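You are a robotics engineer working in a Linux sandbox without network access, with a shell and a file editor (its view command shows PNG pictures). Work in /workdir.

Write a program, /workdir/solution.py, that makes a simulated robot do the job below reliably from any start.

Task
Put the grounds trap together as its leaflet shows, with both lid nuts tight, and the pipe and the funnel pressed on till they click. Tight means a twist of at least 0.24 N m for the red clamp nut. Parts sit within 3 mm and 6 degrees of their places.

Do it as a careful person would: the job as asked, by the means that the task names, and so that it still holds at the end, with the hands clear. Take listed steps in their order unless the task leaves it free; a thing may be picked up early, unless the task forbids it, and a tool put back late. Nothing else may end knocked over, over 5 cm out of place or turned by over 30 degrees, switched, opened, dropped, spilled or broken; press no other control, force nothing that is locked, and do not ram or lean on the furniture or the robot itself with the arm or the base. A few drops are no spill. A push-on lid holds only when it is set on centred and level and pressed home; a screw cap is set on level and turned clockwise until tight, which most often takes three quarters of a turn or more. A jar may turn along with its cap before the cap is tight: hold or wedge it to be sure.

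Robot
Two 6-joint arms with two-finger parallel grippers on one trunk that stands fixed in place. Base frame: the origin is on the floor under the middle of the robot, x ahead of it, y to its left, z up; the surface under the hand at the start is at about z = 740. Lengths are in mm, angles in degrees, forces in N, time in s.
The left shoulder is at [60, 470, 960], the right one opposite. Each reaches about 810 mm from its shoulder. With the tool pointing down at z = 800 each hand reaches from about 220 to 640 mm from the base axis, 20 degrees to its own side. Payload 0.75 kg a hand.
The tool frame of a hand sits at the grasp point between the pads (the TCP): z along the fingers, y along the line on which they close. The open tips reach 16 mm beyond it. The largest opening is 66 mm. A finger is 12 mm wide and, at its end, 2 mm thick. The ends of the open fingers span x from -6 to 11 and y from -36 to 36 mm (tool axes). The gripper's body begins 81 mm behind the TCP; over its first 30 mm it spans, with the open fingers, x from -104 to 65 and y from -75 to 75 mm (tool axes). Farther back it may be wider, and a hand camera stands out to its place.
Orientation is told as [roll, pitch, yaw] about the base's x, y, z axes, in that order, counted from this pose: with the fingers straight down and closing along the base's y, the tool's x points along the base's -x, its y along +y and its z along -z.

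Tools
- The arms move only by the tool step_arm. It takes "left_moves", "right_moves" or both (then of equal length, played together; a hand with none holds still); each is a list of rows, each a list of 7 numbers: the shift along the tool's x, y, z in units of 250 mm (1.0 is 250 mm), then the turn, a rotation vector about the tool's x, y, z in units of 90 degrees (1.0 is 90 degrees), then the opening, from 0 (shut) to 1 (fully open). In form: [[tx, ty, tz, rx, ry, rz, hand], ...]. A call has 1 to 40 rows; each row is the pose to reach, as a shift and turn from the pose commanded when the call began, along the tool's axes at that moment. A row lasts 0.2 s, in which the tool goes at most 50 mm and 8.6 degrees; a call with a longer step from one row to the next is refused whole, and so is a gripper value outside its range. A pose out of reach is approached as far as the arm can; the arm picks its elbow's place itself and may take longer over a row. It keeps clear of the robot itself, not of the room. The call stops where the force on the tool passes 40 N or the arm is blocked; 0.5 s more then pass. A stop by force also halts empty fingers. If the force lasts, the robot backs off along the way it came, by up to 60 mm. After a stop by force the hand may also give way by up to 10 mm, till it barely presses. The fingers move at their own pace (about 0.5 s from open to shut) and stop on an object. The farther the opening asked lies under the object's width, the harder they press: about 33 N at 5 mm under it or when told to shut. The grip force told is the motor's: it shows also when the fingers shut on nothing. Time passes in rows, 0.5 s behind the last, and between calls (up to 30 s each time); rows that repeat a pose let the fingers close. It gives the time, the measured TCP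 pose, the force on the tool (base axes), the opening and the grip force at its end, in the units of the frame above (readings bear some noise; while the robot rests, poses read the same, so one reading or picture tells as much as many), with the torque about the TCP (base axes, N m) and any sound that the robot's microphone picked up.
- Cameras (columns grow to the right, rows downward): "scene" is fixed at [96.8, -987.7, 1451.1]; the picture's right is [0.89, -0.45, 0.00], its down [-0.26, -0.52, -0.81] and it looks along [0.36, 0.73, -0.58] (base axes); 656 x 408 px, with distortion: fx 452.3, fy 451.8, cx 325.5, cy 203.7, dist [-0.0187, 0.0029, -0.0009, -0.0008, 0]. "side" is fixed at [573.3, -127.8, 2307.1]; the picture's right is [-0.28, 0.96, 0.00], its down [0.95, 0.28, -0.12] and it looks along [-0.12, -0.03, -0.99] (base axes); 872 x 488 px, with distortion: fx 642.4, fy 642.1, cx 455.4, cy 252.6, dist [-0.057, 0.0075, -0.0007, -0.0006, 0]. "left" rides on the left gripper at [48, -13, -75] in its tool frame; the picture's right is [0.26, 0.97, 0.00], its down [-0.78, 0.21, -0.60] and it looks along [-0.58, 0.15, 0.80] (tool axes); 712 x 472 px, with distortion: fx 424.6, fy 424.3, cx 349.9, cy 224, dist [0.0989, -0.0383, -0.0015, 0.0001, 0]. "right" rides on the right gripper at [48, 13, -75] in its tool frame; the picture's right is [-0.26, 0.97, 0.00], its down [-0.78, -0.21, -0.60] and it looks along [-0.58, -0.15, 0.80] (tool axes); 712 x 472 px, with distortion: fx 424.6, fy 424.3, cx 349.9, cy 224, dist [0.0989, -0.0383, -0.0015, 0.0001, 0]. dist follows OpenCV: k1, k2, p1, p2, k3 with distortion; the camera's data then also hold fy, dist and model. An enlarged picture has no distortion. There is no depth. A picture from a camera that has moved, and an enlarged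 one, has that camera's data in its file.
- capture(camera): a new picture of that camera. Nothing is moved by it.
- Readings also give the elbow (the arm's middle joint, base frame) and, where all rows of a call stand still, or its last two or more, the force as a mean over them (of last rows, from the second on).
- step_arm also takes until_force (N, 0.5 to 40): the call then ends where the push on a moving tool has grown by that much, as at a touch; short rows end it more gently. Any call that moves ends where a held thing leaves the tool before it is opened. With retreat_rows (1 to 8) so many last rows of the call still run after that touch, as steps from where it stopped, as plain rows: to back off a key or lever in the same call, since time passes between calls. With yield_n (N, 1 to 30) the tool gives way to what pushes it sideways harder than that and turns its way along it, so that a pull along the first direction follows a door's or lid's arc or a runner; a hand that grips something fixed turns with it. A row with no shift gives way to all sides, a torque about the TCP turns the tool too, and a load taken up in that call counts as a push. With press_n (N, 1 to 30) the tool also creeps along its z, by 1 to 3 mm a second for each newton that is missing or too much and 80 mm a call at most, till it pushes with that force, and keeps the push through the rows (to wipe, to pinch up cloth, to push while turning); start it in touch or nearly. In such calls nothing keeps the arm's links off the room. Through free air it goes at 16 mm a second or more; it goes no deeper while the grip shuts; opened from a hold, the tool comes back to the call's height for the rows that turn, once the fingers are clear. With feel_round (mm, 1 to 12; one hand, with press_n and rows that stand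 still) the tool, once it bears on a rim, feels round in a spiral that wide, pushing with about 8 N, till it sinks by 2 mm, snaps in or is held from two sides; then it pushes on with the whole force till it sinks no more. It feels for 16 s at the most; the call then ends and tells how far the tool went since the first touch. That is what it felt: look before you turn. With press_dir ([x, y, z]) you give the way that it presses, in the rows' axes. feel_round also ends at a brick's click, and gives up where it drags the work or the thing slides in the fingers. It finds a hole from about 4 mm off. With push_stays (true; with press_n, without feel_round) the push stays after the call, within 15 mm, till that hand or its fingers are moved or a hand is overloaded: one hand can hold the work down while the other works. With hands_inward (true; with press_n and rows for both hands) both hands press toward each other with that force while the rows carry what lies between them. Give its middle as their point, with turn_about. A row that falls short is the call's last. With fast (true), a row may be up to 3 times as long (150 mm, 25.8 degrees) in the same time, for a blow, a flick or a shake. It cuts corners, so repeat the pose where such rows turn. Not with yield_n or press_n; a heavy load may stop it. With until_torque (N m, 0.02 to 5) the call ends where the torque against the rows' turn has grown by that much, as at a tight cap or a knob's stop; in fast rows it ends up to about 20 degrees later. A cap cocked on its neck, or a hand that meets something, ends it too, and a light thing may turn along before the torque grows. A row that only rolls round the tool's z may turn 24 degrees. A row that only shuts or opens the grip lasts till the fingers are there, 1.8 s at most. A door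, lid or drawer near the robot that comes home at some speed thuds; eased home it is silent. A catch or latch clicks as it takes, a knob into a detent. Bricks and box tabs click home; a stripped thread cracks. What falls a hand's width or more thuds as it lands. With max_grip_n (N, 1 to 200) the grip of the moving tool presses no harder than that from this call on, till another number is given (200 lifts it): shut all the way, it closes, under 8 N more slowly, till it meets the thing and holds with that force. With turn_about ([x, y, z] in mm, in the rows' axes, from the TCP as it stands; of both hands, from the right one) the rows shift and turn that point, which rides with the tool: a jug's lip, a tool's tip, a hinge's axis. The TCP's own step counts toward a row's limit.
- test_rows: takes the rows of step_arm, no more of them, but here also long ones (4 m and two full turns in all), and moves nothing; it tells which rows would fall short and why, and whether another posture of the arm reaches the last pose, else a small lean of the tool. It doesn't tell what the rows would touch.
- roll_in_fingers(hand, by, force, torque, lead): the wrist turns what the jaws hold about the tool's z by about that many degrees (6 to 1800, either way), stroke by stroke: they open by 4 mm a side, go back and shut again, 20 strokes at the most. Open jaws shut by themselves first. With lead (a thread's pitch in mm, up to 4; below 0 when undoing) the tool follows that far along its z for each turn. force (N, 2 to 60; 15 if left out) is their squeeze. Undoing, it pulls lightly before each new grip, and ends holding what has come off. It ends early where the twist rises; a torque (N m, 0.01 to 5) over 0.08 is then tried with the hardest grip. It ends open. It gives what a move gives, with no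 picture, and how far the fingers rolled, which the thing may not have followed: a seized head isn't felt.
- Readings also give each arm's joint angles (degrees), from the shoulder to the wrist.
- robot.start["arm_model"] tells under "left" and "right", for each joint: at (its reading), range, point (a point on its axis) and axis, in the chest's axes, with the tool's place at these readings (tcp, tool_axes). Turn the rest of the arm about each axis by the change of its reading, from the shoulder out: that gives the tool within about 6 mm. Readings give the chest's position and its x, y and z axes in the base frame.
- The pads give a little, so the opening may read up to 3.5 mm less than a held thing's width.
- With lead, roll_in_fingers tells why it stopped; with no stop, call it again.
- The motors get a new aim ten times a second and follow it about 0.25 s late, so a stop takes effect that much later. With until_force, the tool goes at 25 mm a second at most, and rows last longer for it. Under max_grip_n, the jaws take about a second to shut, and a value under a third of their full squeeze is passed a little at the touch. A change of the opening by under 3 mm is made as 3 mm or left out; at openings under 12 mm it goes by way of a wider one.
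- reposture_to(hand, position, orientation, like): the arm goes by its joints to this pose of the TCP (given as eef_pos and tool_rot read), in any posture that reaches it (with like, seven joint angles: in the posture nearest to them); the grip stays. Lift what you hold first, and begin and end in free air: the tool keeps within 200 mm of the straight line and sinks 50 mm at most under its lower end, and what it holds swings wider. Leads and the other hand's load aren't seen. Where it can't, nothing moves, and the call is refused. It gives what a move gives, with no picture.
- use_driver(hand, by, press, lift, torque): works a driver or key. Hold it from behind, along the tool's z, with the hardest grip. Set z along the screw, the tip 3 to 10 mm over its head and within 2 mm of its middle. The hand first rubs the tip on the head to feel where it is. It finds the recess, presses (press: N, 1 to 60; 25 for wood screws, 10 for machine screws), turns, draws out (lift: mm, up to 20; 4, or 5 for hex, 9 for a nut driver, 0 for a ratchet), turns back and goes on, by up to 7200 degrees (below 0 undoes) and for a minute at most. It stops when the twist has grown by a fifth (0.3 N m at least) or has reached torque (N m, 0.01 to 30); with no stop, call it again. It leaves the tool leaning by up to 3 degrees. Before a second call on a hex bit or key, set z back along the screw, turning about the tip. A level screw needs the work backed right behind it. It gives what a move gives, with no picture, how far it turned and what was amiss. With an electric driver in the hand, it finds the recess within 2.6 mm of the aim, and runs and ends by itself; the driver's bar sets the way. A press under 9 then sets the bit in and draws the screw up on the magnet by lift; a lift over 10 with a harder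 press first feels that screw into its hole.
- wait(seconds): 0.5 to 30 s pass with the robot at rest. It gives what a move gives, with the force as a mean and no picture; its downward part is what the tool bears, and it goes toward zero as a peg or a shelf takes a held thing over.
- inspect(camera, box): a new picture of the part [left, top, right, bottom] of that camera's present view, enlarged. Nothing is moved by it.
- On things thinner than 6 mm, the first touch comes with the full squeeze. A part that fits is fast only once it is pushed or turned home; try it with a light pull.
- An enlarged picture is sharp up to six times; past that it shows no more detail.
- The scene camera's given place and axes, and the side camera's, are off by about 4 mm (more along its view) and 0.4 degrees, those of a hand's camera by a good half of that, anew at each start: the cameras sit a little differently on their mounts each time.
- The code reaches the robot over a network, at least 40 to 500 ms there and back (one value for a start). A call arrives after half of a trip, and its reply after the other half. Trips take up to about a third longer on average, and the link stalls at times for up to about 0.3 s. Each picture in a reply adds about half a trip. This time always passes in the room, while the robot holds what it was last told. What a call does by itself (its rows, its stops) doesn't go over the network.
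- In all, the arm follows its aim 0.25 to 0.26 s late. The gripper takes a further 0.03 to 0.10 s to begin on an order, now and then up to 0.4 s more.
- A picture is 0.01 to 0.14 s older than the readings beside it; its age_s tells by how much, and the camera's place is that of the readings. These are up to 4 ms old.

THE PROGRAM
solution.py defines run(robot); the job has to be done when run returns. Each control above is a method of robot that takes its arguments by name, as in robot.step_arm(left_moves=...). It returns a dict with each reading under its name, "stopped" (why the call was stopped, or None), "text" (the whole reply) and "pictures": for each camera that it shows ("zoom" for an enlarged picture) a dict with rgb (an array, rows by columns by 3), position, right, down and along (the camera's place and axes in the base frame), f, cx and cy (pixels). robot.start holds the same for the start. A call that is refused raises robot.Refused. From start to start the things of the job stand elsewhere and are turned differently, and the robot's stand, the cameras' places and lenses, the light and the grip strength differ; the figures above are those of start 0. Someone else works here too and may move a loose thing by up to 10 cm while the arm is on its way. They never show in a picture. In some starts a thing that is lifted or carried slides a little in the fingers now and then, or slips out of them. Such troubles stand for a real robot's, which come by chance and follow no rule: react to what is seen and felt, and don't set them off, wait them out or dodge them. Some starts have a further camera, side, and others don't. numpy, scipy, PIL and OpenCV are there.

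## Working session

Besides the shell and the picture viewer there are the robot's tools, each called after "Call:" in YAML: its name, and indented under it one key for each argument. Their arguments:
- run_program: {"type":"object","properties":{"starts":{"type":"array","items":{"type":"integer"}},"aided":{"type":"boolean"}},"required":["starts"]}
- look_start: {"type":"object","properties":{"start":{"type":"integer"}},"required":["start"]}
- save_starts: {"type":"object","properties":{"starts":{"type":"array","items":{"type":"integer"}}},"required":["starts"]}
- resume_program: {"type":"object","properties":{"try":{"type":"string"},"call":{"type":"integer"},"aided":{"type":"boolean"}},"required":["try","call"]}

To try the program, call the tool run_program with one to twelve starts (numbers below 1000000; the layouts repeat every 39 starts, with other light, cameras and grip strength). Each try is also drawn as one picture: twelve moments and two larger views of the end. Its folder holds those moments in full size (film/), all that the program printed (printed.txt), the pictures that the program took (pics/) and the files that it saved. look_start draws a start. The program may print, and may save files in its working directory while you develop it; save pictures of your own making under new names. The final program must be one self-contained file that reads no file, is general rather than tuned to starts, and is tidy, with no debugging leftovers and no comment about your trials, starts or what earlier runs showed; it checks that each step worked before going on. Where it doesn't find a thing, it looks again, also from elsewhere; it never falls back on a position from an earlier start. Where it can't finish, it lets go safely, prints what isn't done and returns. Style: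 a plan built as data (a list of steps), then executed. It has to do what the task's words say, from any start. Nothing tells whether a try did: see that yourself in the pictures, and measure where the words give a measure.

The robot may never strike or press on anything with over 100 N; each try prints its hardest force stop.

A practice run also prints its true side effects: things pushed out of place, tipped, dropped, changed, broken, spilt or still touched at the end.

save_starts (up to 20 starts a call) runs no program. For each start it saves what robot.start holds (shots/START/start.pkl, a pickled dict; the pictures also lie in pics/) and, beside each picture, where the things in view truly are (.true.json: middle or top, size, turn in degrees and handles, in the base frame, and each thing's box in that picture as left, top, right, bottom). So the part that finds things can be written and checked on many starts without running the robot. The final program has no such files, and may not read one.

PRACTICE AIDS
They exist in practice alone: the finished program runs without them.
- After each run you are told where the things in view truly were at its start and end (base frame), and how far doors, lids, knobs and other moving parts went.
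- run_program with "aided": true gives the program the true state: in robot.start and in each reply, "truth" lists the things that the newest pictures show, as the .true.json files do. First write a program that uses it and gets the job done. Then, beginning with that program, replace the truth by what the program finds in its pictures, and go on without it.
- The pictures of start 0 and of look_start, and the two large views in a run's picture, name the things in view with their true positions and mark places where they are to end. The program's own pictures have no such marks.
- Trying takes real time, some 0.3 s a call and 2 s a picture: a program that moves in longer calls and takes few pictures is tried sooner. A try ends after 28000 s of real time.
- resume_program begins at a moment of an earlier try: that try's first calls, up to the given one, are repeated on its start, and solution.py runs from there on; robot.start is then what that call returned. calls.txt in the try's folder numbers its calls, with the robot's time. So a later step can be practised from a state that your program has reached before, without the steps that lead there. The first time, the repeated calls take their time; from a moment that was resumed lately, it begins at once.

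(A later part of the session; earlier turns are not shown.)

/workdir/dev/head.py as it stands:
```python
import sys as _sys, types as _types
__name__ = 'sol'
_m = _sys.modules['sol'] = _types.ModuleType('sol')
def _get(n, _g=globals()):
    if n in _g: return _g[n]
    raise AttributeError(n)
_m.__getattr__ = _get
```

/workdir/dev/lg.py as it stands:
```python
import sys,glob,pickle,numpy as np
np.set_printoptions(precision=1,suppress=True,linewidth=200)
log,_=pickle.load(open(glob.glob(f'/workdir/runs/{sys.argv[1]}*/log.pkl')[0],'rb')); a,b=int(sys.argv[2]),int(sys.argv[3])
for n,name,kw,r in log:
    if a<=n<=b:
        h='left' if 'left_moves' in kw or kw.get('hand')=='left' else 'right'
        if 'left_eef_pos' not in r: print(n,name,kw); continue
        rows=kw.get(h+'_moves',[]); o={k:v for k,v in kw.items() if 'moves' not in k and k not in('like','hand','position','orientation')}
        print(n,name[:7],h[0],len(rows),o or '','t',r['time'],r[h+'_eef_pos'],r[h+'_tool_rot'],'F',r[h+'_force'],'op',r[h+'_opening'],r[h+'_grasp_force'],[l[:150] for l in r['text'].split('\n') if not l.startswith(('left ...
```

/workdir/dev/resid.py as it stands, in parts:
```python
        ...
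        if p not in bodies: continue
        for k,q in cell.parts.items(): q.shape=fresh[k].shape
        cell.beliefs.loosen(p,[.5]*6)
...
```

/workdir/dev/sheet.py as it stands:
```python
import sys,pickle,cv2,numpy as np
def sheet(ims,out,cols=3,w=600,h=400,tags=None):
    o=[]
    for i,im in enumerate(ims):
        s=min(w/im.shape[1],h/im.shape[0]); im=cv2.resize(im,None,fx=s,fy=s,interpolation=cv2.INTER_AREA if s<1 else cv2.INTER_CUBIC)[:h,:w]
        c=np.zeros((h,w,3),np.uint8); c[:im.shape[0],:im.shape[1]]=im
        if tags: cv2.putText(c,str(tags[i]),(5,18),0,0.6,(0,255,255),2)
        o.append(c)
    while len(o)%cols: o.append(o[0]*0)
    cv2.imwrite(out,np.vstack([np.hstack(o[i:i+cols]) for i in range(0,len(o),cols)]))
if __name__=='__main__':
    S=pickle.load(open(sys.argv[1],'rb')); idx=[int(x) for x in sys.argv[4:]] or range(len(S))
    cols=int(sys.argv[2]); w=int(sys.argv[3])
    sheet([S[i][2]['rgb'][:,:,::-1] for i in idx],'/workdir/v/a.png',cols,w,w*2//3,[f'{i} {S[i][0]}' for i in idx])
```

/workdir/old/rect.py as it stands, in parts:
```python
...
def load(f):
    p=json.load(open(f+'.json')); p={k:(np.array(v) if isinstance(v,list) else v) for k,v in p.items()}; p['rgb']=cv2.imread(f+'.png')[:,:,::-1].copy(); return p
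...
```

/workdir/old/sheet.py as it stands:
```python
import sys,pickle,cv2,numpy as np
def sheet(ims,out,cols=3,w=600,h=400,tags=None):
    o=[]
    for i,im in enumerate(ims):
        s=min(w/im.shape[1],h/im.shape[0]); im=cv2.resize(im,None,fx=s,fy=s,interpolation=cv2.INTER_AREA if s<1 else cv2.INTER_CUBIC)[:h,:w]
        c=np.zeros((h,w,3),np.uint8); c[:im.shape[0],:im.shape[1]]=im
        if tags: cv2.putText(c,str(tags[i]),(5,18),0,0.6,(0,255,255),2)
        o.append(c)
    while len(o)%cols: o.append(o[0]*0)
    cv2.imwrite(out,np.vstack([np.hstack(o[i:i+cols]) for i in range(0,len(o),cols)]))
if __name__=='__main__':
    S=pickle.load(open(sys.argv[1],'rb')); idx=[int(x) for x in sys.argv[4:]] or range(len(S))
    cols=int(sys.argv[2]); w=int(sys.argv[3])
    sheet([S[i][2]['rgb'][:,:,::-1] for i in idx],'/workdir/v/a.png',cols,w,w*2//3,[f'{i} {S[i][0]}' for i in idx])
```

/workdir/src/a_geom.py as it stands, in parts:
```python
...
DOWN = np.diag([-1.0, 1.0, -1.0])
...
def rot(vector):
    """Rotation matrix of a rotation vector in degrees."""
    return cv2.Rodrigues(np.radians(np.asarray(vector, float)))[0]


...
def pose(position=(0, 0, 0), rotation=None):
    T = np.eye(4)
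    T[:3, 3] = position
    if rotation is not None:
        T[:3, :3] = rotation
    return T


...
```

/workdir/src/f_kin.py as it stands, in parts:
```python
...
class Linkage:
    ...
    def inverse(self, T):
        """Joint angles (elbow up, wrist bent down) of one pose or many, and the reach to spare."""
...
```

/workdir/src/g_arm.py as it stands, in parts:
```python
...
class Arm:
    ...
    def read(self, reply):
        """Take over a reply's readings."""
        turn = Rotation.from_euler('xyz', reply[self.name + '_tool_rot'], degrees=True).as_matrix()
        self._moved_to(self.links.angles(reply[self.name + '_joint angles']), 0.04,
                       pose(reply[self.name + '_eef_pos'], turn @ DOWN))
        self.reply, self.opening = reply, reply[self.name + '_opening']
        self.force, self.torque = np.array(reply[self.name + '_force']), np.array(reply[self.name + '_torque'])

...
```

View /workdir/v/a.png

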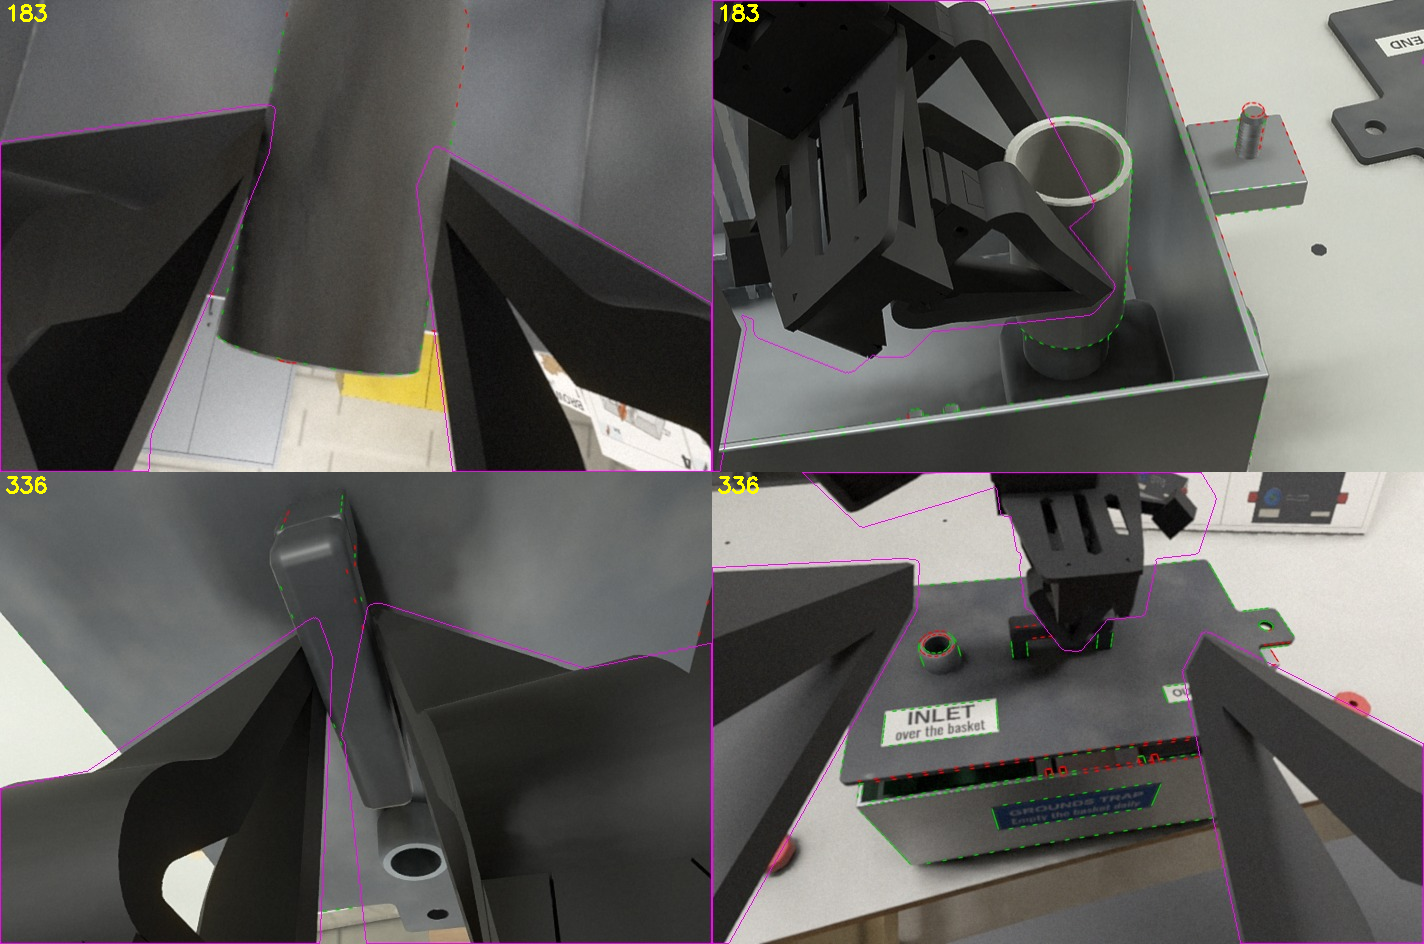

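```bash
cd /workdir && python3 - <<'E'
import pickle,numpy as np
np.set_printoptions(precision=2,suppress=True,linewidth=200)
for run in ('025_start9','029_start45'):
    log,fr=pickle.load(open(f'runs/{run}/log.pkl','rb'))
    E=np.array([f[3] for f in fr]); W=np.array([f[2] for f in fr])
    print(run,len(fr),'rms moved',np.sqrt((E**2*(W!=0)).sum(0)/(W!=0).sum(0)),'rms unmoved',np.sqrt((E**2*(W==0)).sum(0)/np.maximum((W==0).sum(0),1)),(W==0).sum(0))
E
python3 dev/lg.py 029 323 345 | cut -c1-150
```

```text
025_start9 143 rms moved [0.15 0.23 0.31 0.19 0.21 0.22] rms unmoved [0.04 0.09 0.13 0.09 0.26 0.07] [44  7 11 28  7 13]
029_start45 227 rms moved [0.22 0.29 0.33 0.22 0.21 0.31] rms unmoved [0.05 0.04 0.2  0.09 0.16 0.15] [54 31 10 48 17 25]
323 step_ar l 11 {'fast': True} t 751.4 [115.2, 280.5, 1201.4] [8.8, -3.1, -145.6] F [-1.0, 1.4, -2.3] op 65.9 0.0 
324 step_ar l 14 {'fast': True} t 754.8 [189.5, 25.8, 1057.2] [-41.6, 67.9, 125.0] F [-0.7, -1.1, -1.1] op 65.9 0.0 
325 capture {'camera': 'right'}
326 capture {'camera': 'left'}
327 step_ar r 4  t 757.2 [326.4, -15.1, 915.1] [-2.4, -1.8, 87.5] F [0.1, -0.6, -4.1] op 13.7 33.6 
328 step_ar r 4  t 758.6 [328.4, -12.3, 920.2] [-2.7, -2.4, 87.2] F [0.9, 1.9, -3.8] op 13.7 33.2 
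329 step_ar r 4  t 760.0 [327.0, -15.0, 916.0] [-2.6, -1.8, 87.1] F [1.1, 2.6, -3.4] op 13.7 33.4 
330 step_ar r 4  t 761.4 [327.4, -14.9, 917.6] [-2.6, -1.8, 87.5] F [0.1, 3.1, -2.5] op 13.7 33.0 
331 step_ar r 4  t 762.7 [326.9, -15.8, 915.9] [-2.6, -1.8, 87.1] F [0.7, 0.6, -3.5] op 13.7 33.5 
332 step_ar r 4  t 764.1 [327.8, -13.6, 921.7] [-2.7, -2.2, 87.4] F [1.9, 2.3, -2.5] op 13.7 32.9 
333 step_ar r 4  t 765.5 [325.9, -15.0, 917.8] [-2.6, -1.8, 87.4] F [-0.3, -1.1, -4.4] op 13.7 32.7 
334 step_ar r 4  t 766.9 [329.8, -15.4, 919.1] [-2.8, -2.1, 86.8] F [0.8, 1.9, -2.5] op 13.7 33.3 
335 capture {'camera': 'right'}
336 capture {'camera': 'left'}
337 step_ar r 4  t 769.0 [327.3, -15.1, 918.4] [-2.7, -2.0, 87.4] F [0.3, 0.9, -2.8] op 13.7 33.6 
338 step_ar r 4  t 770.4 [325.9, -15.5, 914.5] [-2.7, -1.9, 87.4] F [-1.9, -1.2, -5.4] op 13.7 32.8 
339 step_ar r 4  t 771.7 [330.0, -15.3, 920.2] [-2.9, -2.1, 87.0] F [1.6, 3.1, -1.8] op 13.7 32.7 
340 step_ar r 4  t 773.2 [325.4, -15.8, 916.2] [-2.5, -1.7, 87.5] F [-2.1, -2.1, -4.2] op 13.7 33.3 
341 step_ar r 4  t 774.6 [329.8, -14.8, 920.4] [-2.9, -2.3, 87.1] F [1.5, 2.4, -2.2] op 13.7 32.7 
342 step_ar r 4  t 776.0 [326.0, -15.6, 917.3] [-2.7, -1.8, 87.4] F [1.2, 1.2, -3.3] op 13.7 33.0 
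343 step_ar r 4  t 777.4 [327.6, -13.2, 920.1] [-2.9, -2.3, 87.3] F [0.4, 1.3, -3.3] op 13.7 33.1 
344 step_ar r 4  t 778.8 [325.9, -16.6, 915.2] [-2.5, -1.6, 87.2] F [-0.6, -1.9, -4.6] op 13.7 33.2 
345 step_ar r 19 {'until_force': 8} t 780.6 [325.5, -17.3, 914.1] [-2.4, -1.5, 87.2] F [-1.0, -2.4, -3.0] op 13.7 32.6 ["stopped in row 4 (right hand)
```

```bash
cd /workdir && sed -i 's/for k,q in cell.parts.items(): q.shape=fresh\[k\].shape/for k,q in cell.parts.items(): q.shape=fresh[k].shape/' dev/resid.py && OMP_NUM_THREADS=1 python3 dev/resid.py tank 025: 029: 2>&1 | cut -c1-200 | tail -n +2
```

```text
line [140.  85.   1.] [-140.   85.    1.] n 283 hit 0.83 move [-0.   -0.01  0.48]
line [137.6 -82.7   6.5] [137.6  82.7   6.5] n 74 hit 0.97 move [-0.6   0.    0.28]
line [137.6  82.7   6.5] [-137.6   82.7    6.5] n 168 hit 0.95 move [ 0.    0.3  -0.85]
line [-62. -85.  49.] [ 62. -85.  49.] n 232 hit 1.00 move [ 0.   -0.26  1.01]
line [-171.   -15.4  118. ] [-171.    15.4  118. ] n 32 hit 1.00 move [ 0.59 -0.   -0.27]
ring [-156.     0.   145.5] 3.1 n 208 hit 0.76 move [-0.34 -0.75]
line [-137.6  -70.3   39.5] [-24.3 -70.3  39.5] n 251 hit 0.97 move [ 0.    0.1  -1.21]
line [-24.3 -70.3  39.5] [-24.3 -82.7  39.5] n 28 hit 0.96 move [ 0.16  0.   -0.58]
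line [-24.3 -82.7  39.5] [-137.6  -82.7   39.5] n 134 hit 0.99 move [-0.    0.73  0.46]
line [140.  -15.4 118. ] [171.  -15.4 118. ] n 82 hit 0.94 move [ 0.   -0.39  0.74]
line [171.   15.4 118. ] [140.   15.4 118. ] n 78 hit 0.94 move [-0.    0.21  0.59]
ring [156.    0.  145.5] 3.1 n 311 hit 0.68 move [-0.19 -0.76]
line [-137.6   70.3   39.5] [-24.3  70.3  39.5] n 198 hit 0.97 move [ 0.   -0.35 -0.81]
```

```bash
cd /workdir && cat > dev/joints.py <<'E'
# joints.py RUN : rebuild commanded joint aims for each step_arm call
exec(open('/workdir/dev/lib.py').read())
def calls(run):
    log,_=pickle.load(open(glob.glob(f'/workdir/runs/{run}*/log.pkl')[0],'rb'))
    cell=pickle.load(open(glob.glob(f'/workdir/runs/{run}*/cp_000.pkl')[0],'rb'))
    cmd={h:None for h in cell.arms}; last={}; out=[]
    for n,name,kw,r in log:
        if 'left_eef_pos' not in r: continue
        now={}
        for h,a in cell.arms.items():
            a.read(r); now[h]=a.q.copy()
        h='left' if 'left_moves' in kw or kw.get('hand')=='left' else 'right'; a=cell.arms[h]
        if name=='reposture_to': cmd[h]=pose(kw['position'],Rotation.from_euler('xyz',kw['orientation'],degrees=True).as_matrix()@DOWN)
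        elif name=='step_arm' and cmd[h] is not None:
            Ts=[cmd[h]@pose(np.array(w[:3])*250,rot(np.array(w[3:6])*90)) for w in kw[h+'_moves']]
            if r['stopped'] or 'out of reach' in r['text']: cmd[h]=None
            else:
                out.append(dict(n=n,h=h,q0=last[h],q1=now[h],c0=a.links.inverse(cmd[h])[0],aims=a.links.inverse(np.array(Ts))[0],kw=kw,t=r['time'],op=r[h+'_opening'],links=a.links)); cmd[h]=Ts[-1]
        else: cmd[h]=None
        last=now
    return out
if _name=='__main__':
    for c in calls(sys.argv[1]):
        if int(sys.argv[2])<=c['n']<=int(sys.argv[3]):
            k=-2 if len(c['aims'])>1 else -1
            print(c['n'],len(c['aims']),'aim-q0',c['aims'][k]-c['q0'],'moved',c['q1']-c['q0'],'q1-aim',c['q1']-c['aims'][k])
E
python3 dev/joints.py 029 322 344; python3 dev/joints.py 029 198 206
```

```text
322 4 aim-q0 [-0.12 -4.69  2.83 -0.33 -2.61  0.11] moved [ 0.05 -0.36  2.23 -0.39 -2.2   0.22] q1-aim [ 0.18  4.33 -0.61 -0.05  0.41  0.1 ]
323 11 aim-q0 [-83.96   0.61   0.21  -0.35  -0.69  65.48] moved [-93.06   0.79   0.22  -0.35  -0.1   72.32] q1-aim [-9.09  0.18  0.02  0.    0.59  6.84]
324 14 aim-q0 [-24.57  44.37   8.79  77.01 -29.87  11.12] moved [-24.66  44.69   8.6   76.38 -29.54  11.2 ] q1-aim [-0.09  0.32 -0.2  -0.63  0.33  0.08]
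327 4 aim-q0 [-0.07 -4.92  3.44 -0.47 -3.11  0.21] moved [ 0.1  -0.87  3.11 -0.4  -2.82  0.28] q1-aim [ 0.16  4.06 -0.33  0.07  0.29  0.07]
328 4 aim-q0 [-0.53 -4.14 -1.1  -0.14 -0.07  0.03] moved [-0.05  0.02 -1.    0.02  0.3   0.22] q1-aim [0.48 4.16 0.09 0.16 0.37 0.19]
329 4 aim-q0 [-0.1  -4.24  1.54 -0.24 -0.58 -0.17] moved [ 0.06 -0.05  0.9  -0.2  -0.27  0.14] q1-aim [ 0.16  4.19 -0.64  0.04  0.31  0.31]
330 4 aim-q0 [-0.53 -4.26 -0.02  0.16 -0.09 -0.97] moved [-0.03 -0.03 -0.28  0.    0.29 -0.36] q1-aim [ 0.49  4.23 -0.25 -0.15  0.38  0.61]
331 4 aim-q0 [-0.49 -4.28  0.91  0.15 -0.6   0.11] moved [-0.01 -0.14  0.58  0.   -0.41  0.34] q1-aim [ 0.48  4.14 -0.34 -0.15  0.19  0.23]
332 4 aim-q0 [-0.11 -2.81 -1.1   0.15  0.29 -0.56] moved [ 0.   -0.07 -0.99  0.1   0.61 -0.31] q1-aim [ 0.11  2.74  0.1  -0.05  0.32  0.25]
333 4 aim-q0 [-0.08 -2.74  1.42 -0.16 -0.9   0.06] moved [ 0.14 -0.02  0.77 -0.06 -0.33  0.18] q1-aim [ 0.22  2.72 -0.65  0.1   0.57  0.12]
334 4 aim-q0 [-1.   -2.72 -0.65 -0.15 -0.63 -0.09] moved [-0.37  0.02 -0.26 -0.07 -0.16  0.22] q1-aim [0.63 2.74 0.39 0.08 0.47 0.31]
337 4 aim-q0 [ 0.21 -2.8   1.03  0.12 -0.57 -0.64] moved [ 0.22 -0.03  0.17  0.09  0.06 -0.4 ] q1-aim [ 0.01  2.76 -0.85 -0.03  0.63  0.24]
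338 4 aim-q0 [ 0.02 -2.77  0.88 -0.18 -0.68  0.07] moved [ 0.15 -0.02  0.79 -0.1  -0.7   0.2 ] q1-aim [ 0.14  2.75 -0.09  0.08 -0.01  0.13]
339 4 aim-q0 [-0.89 -2.75 -1.37  0.13  0.56 -0.1 ] moved [-0.35  0.   -1.09 -0.09  0.74  0.08] q1-aim [ 0.55  2.75  0.28 -0.22  0.18  0.18]
340 4 aim-q0 [ 0.26 -2.76  1.07  0.43 -0.62 -0.49] moved [ 0.36 -0.02  0.79  0.13 -0.21 -0.19] q1-aim [ 0.1   2.74 -0.28 -0.31  0.41  0.31]
341 4 aim-q0 [-0.85 -2.74 -1.05  0.07 -0.23  0.  ] moved [-0.35 -0.   -0.79 -0.03  0.1   0.08] q1-aim [ 0.49  2.74  0.26 -0.1   0.33  0.08]
342 4 aim-q0 [ 0.29 -2.74  1.06  0.1  -0.51 -0.05] moved [ 0.32 -0.04  0.62 -0.01 -0.02  0.  ] q1-aim [ 0.02  2.7  -0.44 -0.11  0.49  0.05]
343 4 aim-q0 [-0.39 -1.35 -0.81  0.11 -0.52 -0.02] moved [-0.02  0.06 -0.61  0.01 -0.06  0.09] q1-aim [ 0.37  1.41  0.2  -0.1   0.46  0.11]
344 4 aim-q0 [-0.37 -2.76  1.09  0.1  -0.28 -0.43] moved [-0.03 -0.02  0.97  0.02 -0.12  0.02] q1-aim [ 0.34  2.74 -0.12 -0.09  0.16  0.45]
199 4 aim-q0 [-0.19 -2.96 -0.29  0.36  0.26 -0.66] moved [ 0.   -0.02  0.02  0.46  0.12 -0.74] q1-aim [ 0.19  2.94  0.31  0.11 -0.15 -0.07]
200 4 aim-q0 [-0.22 -1.65 -0.98 -0.34  0.17  0.55] moved [-0.13 -0.03 -0.09  0.29  0.    0.3 ] q1-aim [ 0.09  1.62  0.9   0.62 -0.17 -0.25]
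201 4 aim-q0 [ 0.18 -1.62 -0.95 -0.83  0.19  0.06] moved [-0.01 -0.03 -0.02 -0.48 -0.03 -0.08] q1-aim [-0.19  1.59  0.93  0.35 -0.22 -0.14]
202 4 aim-q0 [ 0.21 -0.3  -0.97  0.11  0.24  0.33] moved [ 0.01  0.02 -0.29  0.52  0.39 -0.29] q1-aim [-0.2   0.32  0.67  0.41  0.15 -0.62]
203 4 aim-q0 [ 0.09 -1.59 -0.02 -0.94 -0.62  0.76] moved [-0.   -0.    0.01 -0.29 -0.4   0.19] q1-aim [-0.09  1.59  0.03  0.65  0.21 -0.57]
204 4 aim-q0 [ 0.09 -1.59  0.02 -0.68  0.19  0.62] moved [ 0.01  0.    0.01 -0.24  0.11  0.58] q1-aim [-0.09  1.59 -0.02  0.44 -0.07 -0.04]
205 4 aim-q0 [ 0.09 -1.59  0.07 -0.01 -0.12 -0.47] moved [ 0.01 -0.01  0.36  0.13 -0.04 -0.58] q1-aim [-0.08  1.59  0.3   0.13  0.07 -0.11]
206 4 aim-q0 [ 0.08 -1.58 -0.98 -0.32 -0.07  0.54] moved [ 0.   -0.02 -0.   -0.2  -0.07  0.41] q1-aim [-0.08  1.56  0.97  0.11 -0.   -0.13]
```

```bash
cd /workdir && wc -l src/*.py && ls runs | tail -5
```

```text
   101 src/a_geom.py
   114 src/b_shape.py
   142 src/c_parts.py
   207 src/d_vision.py
   220 src/e_belief.py
    71 src/f_kin.py
   309 src/g_arm.py
   327 src/h_cell.py
   156 src/i_find.py
   234 src/j_hand.py
   174 src/k_tank.py
   253 src/m_steps.py
  2308 total
025_start9
026_start9
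027_start9
028_start41
029_start45
```

```bash
cd /workdir && cat src/a_geom.py src/b_shape.py src/c_parts.py
```

```text
import itertools
from functools import partial

import cv2
import numpy as np
from scipy.linalg import block_diag
from scipy.ndimage import map_coordinates
from scipy.spatial import ConvexHull
from scipy.spatial.transform import Rotation

# ----------------------------------------------------------------------------------------------
# Poses: 4 x 4 matrices, lengths in mm, angles in degrees
# ----------------------------------------------------------------------------------------------

X, Y, Z = np.eye(3)
DOWN = np.diag([-1.0, 1.0, -1.0])


def norm(v):
    return float(np.linalg.norm(v))


def unit(v):
    return v / np.maximum(np.linalg.norm(v, axis=-1, keepdims=True), 1e-12)


def wrap(angle, period=360.0):
    return (angle + period / 2) % period - period / 2


def rot(vector):
    """Rotation matrix of a rotation vector in degrees."""
    return cv2.Rodrigues(np.radians(np.asarray(vector, float)))[0]


def rotvec(matrix):
    return Rotation.from_matrix(matrix[:3, :3]).as_rotvec(degrees=True)


def pose(position=(0, 0, 0), rotation=None):
    T = np.eye(4)
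    T[:3, 3] = position
    if rotation is not None:
        T[:3, :3] = rotation
    return T


def flat(x, y, z, yaw):
    return pose((x, y, z), rot(Z * yaw))


def yaw_of(T):
    return float(np.degrees(np.arctan2(T[1, 0], T[0, 0])))


def tilt_of(T):
    return float(np.degrees(np.arccos(np.clip(T[2, 2], -1, 1))))


def inv(T):
    return pose(-T[:3, :3].T @ T[:3, 3], T[:3, :3].T)


def apply(T, points):
    return np.asarray(points, float) @ T[:3, :3].T + T[:3, 3]


def placed(poses, points):
    """The points at each of many poses."""
    return points @ poses[:, :3, :3].transpose(0, 2, 1) + poses[:, None, :3, 3]


def thinned(points, spacing):
    return points[np.unique(np.rint(points / spacing), axis=0, return_index=True)[1]]


def shifted(T, shift):
    return pose(T[:3, 3] + shift, T[:3, :3])


def turned(T, vector, pivot=None):
    """T turned by a rotation vector (base axes) about a point, by default its own origin."""
    pivot = T[:3, 3] if pivot is None else np.asarray(pivot, float)
    R = rot(vector)
    return pose(pivot + R @ (T[:3, 3] - pivot), R @ T[:3, :3])


def gap(A, B):
    """Shift and rotation vector (base axes) that take pose A to pose B."""
    return B[:3, 3] - A[:3, 3], rotvec(B[:3, :3] @ A[:3, :3].T)


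def between(A, B, share):
    shift, turn = gap(A, B)
    return shifted(turned(A, turn * share), shift * share)


def swing(a, b):
    """Shortest rotation vector that takes direction a to direction b."""
    axis = np.cross(a, b)
    return unit(axis) * np.degrees(np.arctan2(norm(axis), np.dot(a, b)))


# ----------------------------------------------------------------------------------------------
# Shapes: the edges that a part shows and the solids that hide them
# ----------------------------------------------------------------------------------------------

class Shape:
    """Edges and solids of a part in its own frame; round features stand along its z.

    An edge may have an inward direction: crossing it that way, the picture should change by tone
    (lighter, redder, yellower).
    """

    def __init__(self, tone=(0, 0, 0)):
        self.tone = np.array(tone, float)
        self.marks = np.zeros((0, 10))
        self.boxes, self.cones, self.outlines = [], [], []

    @staticmethod
    def _line(a, b, count, inward):
        shares = (np.arange(count)[:, None] + 1.0) / (count + 1)
        rest = np.r_[unit(b - a), inward, norm(b - a) / max(count, 1)]
        return np.c_[a + shares * (b - a), np.tile(rest, (count, 1))]

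    def line(self, a, b, count, inward=(0, 0, 0)):
        self.marks = np.vstack([self.marks, self._line(np.array(a, float), np.array(b, float), count, inward)])

    def path(self, corners, counts, side=0):
        """Edges from corner to corner; inward is toward (side 1) or away from (-1) their middle."""
        corners = np.array(corners, float)
        middle = (corners.min(0) + corners.max(0)) / 2
        for a, b, count in zip(corners, corners[1:], counts):
            self.line(a, b, count, side * unit(middle - (a + b) / 2))

    def rectangle(self, x0, x1, y0, y1, z, nx, ny, side=0):
        self.path([(x0, y0, z), (x1, y0, z), (x1, y1, z), (x0, y1, z), (x0, y0, z)], [nx, ny, nx, ny], side)

    def ring(self, x, y, z, radius, count, side=0):
        angles = np.arange(count) * 2 * np.pi / count
        out = np.stack([np.cos(angles), np.sin(angles), 0 * angles], 1)
        lengths = np.full(count, 2 * np.pi * radius / count)
        self.marks = np.vstack([self.marks, np.c_[(x, y, z) + radius * out, np.cross(Z, out), -side * out, lengths]])

    def box(self, xs, ys, zs):
        self.boxes.append(np.sort([xs, ys, zs], axis=1).T)

    def cone(self, x, y, z0, r0, z1, r1, count=0, side=0):
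        """A surface of revolution; with a count, its outline is an edge too."""
        self.cones.append((x, y, z0, r0, z1, r1))
        if count:
            self.outlines.append((x, y, z0, r0, z1, r1, count, side))

    def edges(self, eye):
        """Rows of point, tangent, inward direction and length for all edges as seen from eye."""
        marks = [self.marks]
        for x, y, z0, r0, z1, r1, count, side in self.outlines:
            reach = np.hypot(eye[0] - x, eye[1] - y)
            radius = r0 + (r1 - r0) * (eye[2] - z0) / (z1 - z0)
            for way in (-1, 1) if abs(radius) < reach else ():
                angle = np.arctan2(eye[1] - y, eye[0] - x) + way * np.arccos(radius / reach)
                out = np.array([np.cos(angle), np.sin(angle), 0])
                marks.append(self._line((x, y, z0) + r0 * out, (x, y, z1) + r1 * out, count, -side * out))
        return np.vstack(marks)

    def bounds(self):
        """Lowest and highest corner of the box around the solids."""
        cones = [[(x - r, y - r, z0), (x + r, y + r, z1)] for x, y, z0, r0, z1, r1 in self.cones for r in (r0, r1)]
        corners = np.reshape(self.boxes + cones, (-1, 3))
        return corners.min(0), corners.max(0)

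    def distances(self, points):
        """How far points lie outside the solids (below 0: inside); round ones count as filled."""
        best, points = np.full(len(points), np.inf), np.ascontiguousarray(points.T)
        outs = [np.abs(points - (low + high)[:, None] / 2) - (high - low)[:, None] / 2 for low, high in self.boxes]
        for x, y, z0, r0, z1, r1 in self.cones:
            radius = np.interp(points[2], (z0, z1), (r0, r1))
            outs.append(np.array([np.hypot(points[0] - x, points[1] - y) - radius, np.maximum(z0 - points[2], points[2] - z1)]))
        for out in outs:
            best = np.minimum(best, np.sqrt((np.maximum(out, 0) ** 2).sum(0)) + np.minimum(out.max(0), 0))
        return best

    def may_hide(self, T, points, eye):
        """Whether the shape, at pose T, comes near any line from the points to eye."""
        low, high = self.bounds()
        middle = apply(T, (low + high) / 2) - eye
        rays = unit(points - eye)
        return bool((np.linalg.norm(middle - rays * (rays @ middle)[:, None], axis=1) < norm(high - low) / 2).any())

    def hides(self, points, eye, grow=-0.2):
        """Whether the solids, grown by so much, lie between each point and eye."""
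        hidden = np.zeros(len(points), bool)
        span = np.linalg.norm(eye - points, axis=1)
        rays = (eye - points) / span[:, None]
        with np.errstate(divide='ignore', invalid='ignore'):
            for low, high in self.boxes:
                a, b = (low - grow - points) / rays, (high + grow - points) / rays
                enter, leave = np.minimum(a, b).max(1), np.maximum(a, b).min(1)
                hidden |= (enter < leave) & (leave > 0) & (enter < span)
            for x, y, z0, r0, z1, r1 in self.cones:
                p = points - (x, y, z0)
                if z0 == z1:
                    t = -p[:, 2] / rays[:, 2]
                    radius = np.linalg.norm(p[:, :2] + t[:, None] * rays[:, :2], axis=1)
                    hidden |= (t > 0.6) & (t < span) & (radius > r0 - grow) & (radius < r1 + grow)
                    continue
                slope = (r1 - r0) / (z1 - z0)
                r, dr = r0 + grow + slope * p[:, 2], slope * rays[:, 2]
                a = (rays[:, :2] ** 2).sum(1) - dr * dr
                b = (p[:, :2] * rays[:, :2]).sum(1) - r * dr
                root = np.sqrt(b * b - a * ((p[:, :2] ** 2).sum(1) - r * r))
                for t in ((-b - root) / a, (-b + root) / a):
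                    height = p[:, 2] + t * rays[:, 2]
                    hidden |= (t > 0.6) & (t < span) & (height > -grow) & (height < z1 - z0 + grow)
        return hidden


# ----------------------------------------------------------------------------------------------
# The kit: each part's origin is the middle of its underside; the tank's x points to its outlet
# ----------------------------------------------------------------------------------------------

TABLE = 740.0
RIM, STUD_X, STUD_TOP, LID_SEAT, LID_TOP = 128.0, 156.0, 145.5, 130.0, 134.0
SPIGOT_X, SPIGOT_FOOT, SPIGOT_TOP, INLET_X, INLET_TOP = 99.5, 44.0, 61.0, -85.0, 22.0
SLOT_X, RAIL_TOP, FLOOR = {'white baffle': -15.0, 'orange baffle': 50.0}, 120.0, 6.5
BASKET_X, LEDGE = -79.5, 39.5
RACK_FLOOR, RACK_PITCH = 12.0, 56.0


def tank_shape():
    shape = Shape((1, 0, 0))
    length, width, inner_length, inner_width = 140, 85, 137.6, 82.7
    shape.rectangle(-length, length, -width, width, RIM, 36, 22, 1)
    shape.rectangle(-inner_length, inner_length, -inner_width, inner_width, RIM, 36, 22, -1)
    shape.rectangle(-length, length, -width, width, 1, 20, 12)
    shape.rectangle(-inner_length, inner_length, -inner_width, inner_width, FLOOR, 14, 8)
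    shape.path([(x, -width, z) for x, z in ((-62, 49), (62, 49), (62, 96), (-62, 96), (-62, 49))], [12, 6, 12, 6], -1)
    shape.box((-length, length), (-width, width), (0, FLOOR))
    for a in (-1, 1):
        shape.box((a * inner_length, a * length), (-width, width), (0, RIM))
        shape.box((-length, length), (a * inner_width, a * width), (0, RIM))
        shape.box((a * length, a * 171), (-15.4, 15.4), (118, RIM))
        for z in (RIM, 118):
            lug = [(a * x, y, z) for x, y in ((length, -15.4), (171, -15.4), (171, 15.4), (length, 15.4))]
            shape.path(lug, [6, 6, 6], int(z == RIM))
        shape.cone(a * STUD_X, 0, RIM, 3.8, STUD_TOP - 1, 3.8, 4)
        shape.ring(a * STUD_X, 0, STUD_TOP, 3.1, 10, 1)
        for b in (-1, 1):
            shape.line((a * length, b * width, 0), (a * length, b * width, RIM), 12)
            for slot in SLOT_X.values():
                near, far, y = slot + b * 2.76, slot + b * 6.9, a * 74.6
                shape.box((near, far), (y, a * inner_width), (0, RAIL_TOP))
                top = [(near, a * inner_width), (near, y), (far, y), (far, a * inner_width)]
                shape.path([(*corner, RAIL_TOP) for corner in top], [3, 2, 3], 1)
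                for x in (near, far):
                    shape.line((x, y, FLOOR), (x, y, RAIL_TOP), 10)
        shape.box((-inner_length, -24.3), (a * 70.3, a * inner_width), (LEDGE - 3, LEDGE))
        ledge = [(-inner_length, 70.3), (-24.3, 70.3), (-24.3, inner_width), (-inner_length, inner_width)]
        shape.path([(x, a * y, LEDGE) for x, y in ledge], [12, 2, 8])
    shape.ring(SPIGOT_X, 0, SPIGOT_TOP, 14.2, 16, 1)
    shape.ring(SPIGOT_X, 0, SPIGOT_TOP, 11.8, 14, -1)
    shape.cone(SPIGOT_X, 0, SPIGOT_FOOT, 15, SPIGOT_TOP - 1, 14.6, 4)
    shape.box((78, inner_length), (-21, 21), (0, SPIGOT_FOOT))
    shape.box((length, 172), (-15, 15), (6, 36))
    return shape


def lid_shape():
    shape = Shape((-1, 0, 0))
    shape.box((-141, 141), (-86, 86), (0, 4))
    shape.box((-171, 171), (-18.5, 18.5), (0, 4))
    for a in (-1, 1):
        for z in (0.3, 3.7):
            shape.line((-139, a * 86, z), (139, a * 86, z), 30, -a * Y)
            shape.line((a * 171, -17, z), (a * 171, 17, z), 5, -a * X)
            for b in (-1, 1):
                shape.line((a * 141, b * 20, z), (a * 141, b * 84, z), 9, -a * X)
                shape.line((a * 143, b * 18.5, z), (a * 169, b * 18.5, z), 5, -b * Y)
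        shape.ring(a * STUD_X, 0, 4, 4.8, 10)
        shape.box((a * 25, a * 35.5), (-6, 6), (0, 36))
        for x, y in itertools.product((25, 35.5), (-6, 6)):
            shape.line((a * x, y, 4), (a * x, y, 24), 3)
    shape.box((-36, 36), (-6, 6), (24, 36))
    shape.rectangle(-35.5, 35.5, -5.9, 5.9, 35.6, 12, 3)
    shape.rectangle(-25, 25, -5.9, 5.9, 24, 8, 1)
    shape.ring(INLET_X, 0, INLET_TOP, 11.6, 16)
    shape.ring(INLET_X, 0, INLET_TOP, 8.7, 14, 1)
    shape.cone(INLET_X, 0, 4, 12.9, 17, 12.9, 3)
    shape.cone(INLET_X, 0, 17, 12.9, INLET_TOP, 11.6, 2)
    shape.rectangle(-120, -50, -65, -39, 4, 12, 6, -1)
    shape.rectangle(62.6, 126.6, -59, -45, 4, 12, 4, -1)
    return shape


def basket_shape():
    shape = Shape((0, -1, 0))
    shape.rectangle(-52, 52, -77, 77, 80, 14, 20, 1)
    shape.rectangle(-49, 49, -74, 74, 80, 14, 20)
    shape.rectangle(-52, 52, -77, 77, 0, 10, 14, 1)
    shape.box((-52, 52), (-77, 77), (0, 3))
    shape.box((-52, 52), (-6.1, 6.1), (63.4, 79))
    for a in (-1, 1):
        shape.box((a * 49, a * 52), (-77, 77), (0, 80))
        shape.box((-52, 52), (a * 74, a * 77), (0, 80))
        for b, z in ((-1, 63.4), (1, 79)):
            shape.line((a * 52, b * 77, 0), (a * 52, b * 77, 80), 8)
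            shape.line((-49, a * 6.1, z), (49, a * 6.1, z), 12)
    return shape


def baffle_shape(slotted):
    shape = Shape((0, 0, 0) if slotted else (0, 1, 1))
    shape.box((-2, 2), (-81, 81), (0, 102))
    shape.box((-6, 6), (-30, 30), (102, 119))
    for a in (-1, 1):
        def on_face(x, *corners):
            return [(a * x, y, z) for y, z in corners]
        shape.path(on_face(2, (-30, 102), (-81, 102), (-81, 0), (81, 0), (81, 102), (30, 102)), [8, 16, 22 * slotted, 16, 8], 1)
        shape.path(on_face(5.7, (-30, 102), (-30, 118.7), (30, 118.7), (30, 102)), [4, 9, 4], 1)
        shape.line((-5.5, a * 30, 118.7), (5.5, a * 30, 118.7), 2)
        if slotted:
            for middle, side in itertools.product(range(-60, 61, 12), (-2, 2)):
                shape.path(on_face(2, (middle + side, 22), (middle + side, 85)), [2])
        else:
            shape.path(on_face(2, (-81, 0), (-38.5, 0), (-38.5, 26), (38.5, 26), (38.5, 0), (81, 0)), [6, 4, 10, 4, 6])
    return shape


def pipe_shape():
    shape = Shape((1, 0, 0))
    for z in (0, 70):
        shape.ring(0, 0, z, 19.3, 28)
        shape.ring(0, 0, z, 16.4, 22, -1)
        shape.cone(0, 0, z, 16.4, z, 19.3)
    shape.cone(0, 0, 0, 19.5, 70, 19.5, 16)
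    return shape


def funnel_shape():
    shape = Shape((0, -0.5, -1))
    shape.ring(0, 0, 50, 27.9, 32, 1)
    shape.ring(0, 0, 50, 25.3, 28)
    shape.ring(0, 0, 0, 16.6, 20, 1)
    shape.cone(0, 0, 0, 16.6, 20, 16.6, 5, 1)
    shape.cone(0, 0, 20, 16.6, 45, 27.9, 6, 1)
    shape.cone(0, 0, 45, 27.9, 50, 27.9, 2, 1)
    return shape


def nut_shape():
    shape = Shape((0, 1, 0))
    shape.ring(0, 0, 15.7, 16.2, 30, 1)
    shape.ring(0, 0, 0.3, 16.2, 30, 1)
    shape.ring(0, 0, 16, 4.1, 16)
    shape.cone(0, 0, 0, 16.5, 16, 16.5, 4, 1)
    shape.cone(0, 0, 16, 4.1, 16, 16.5)
    return shape
```

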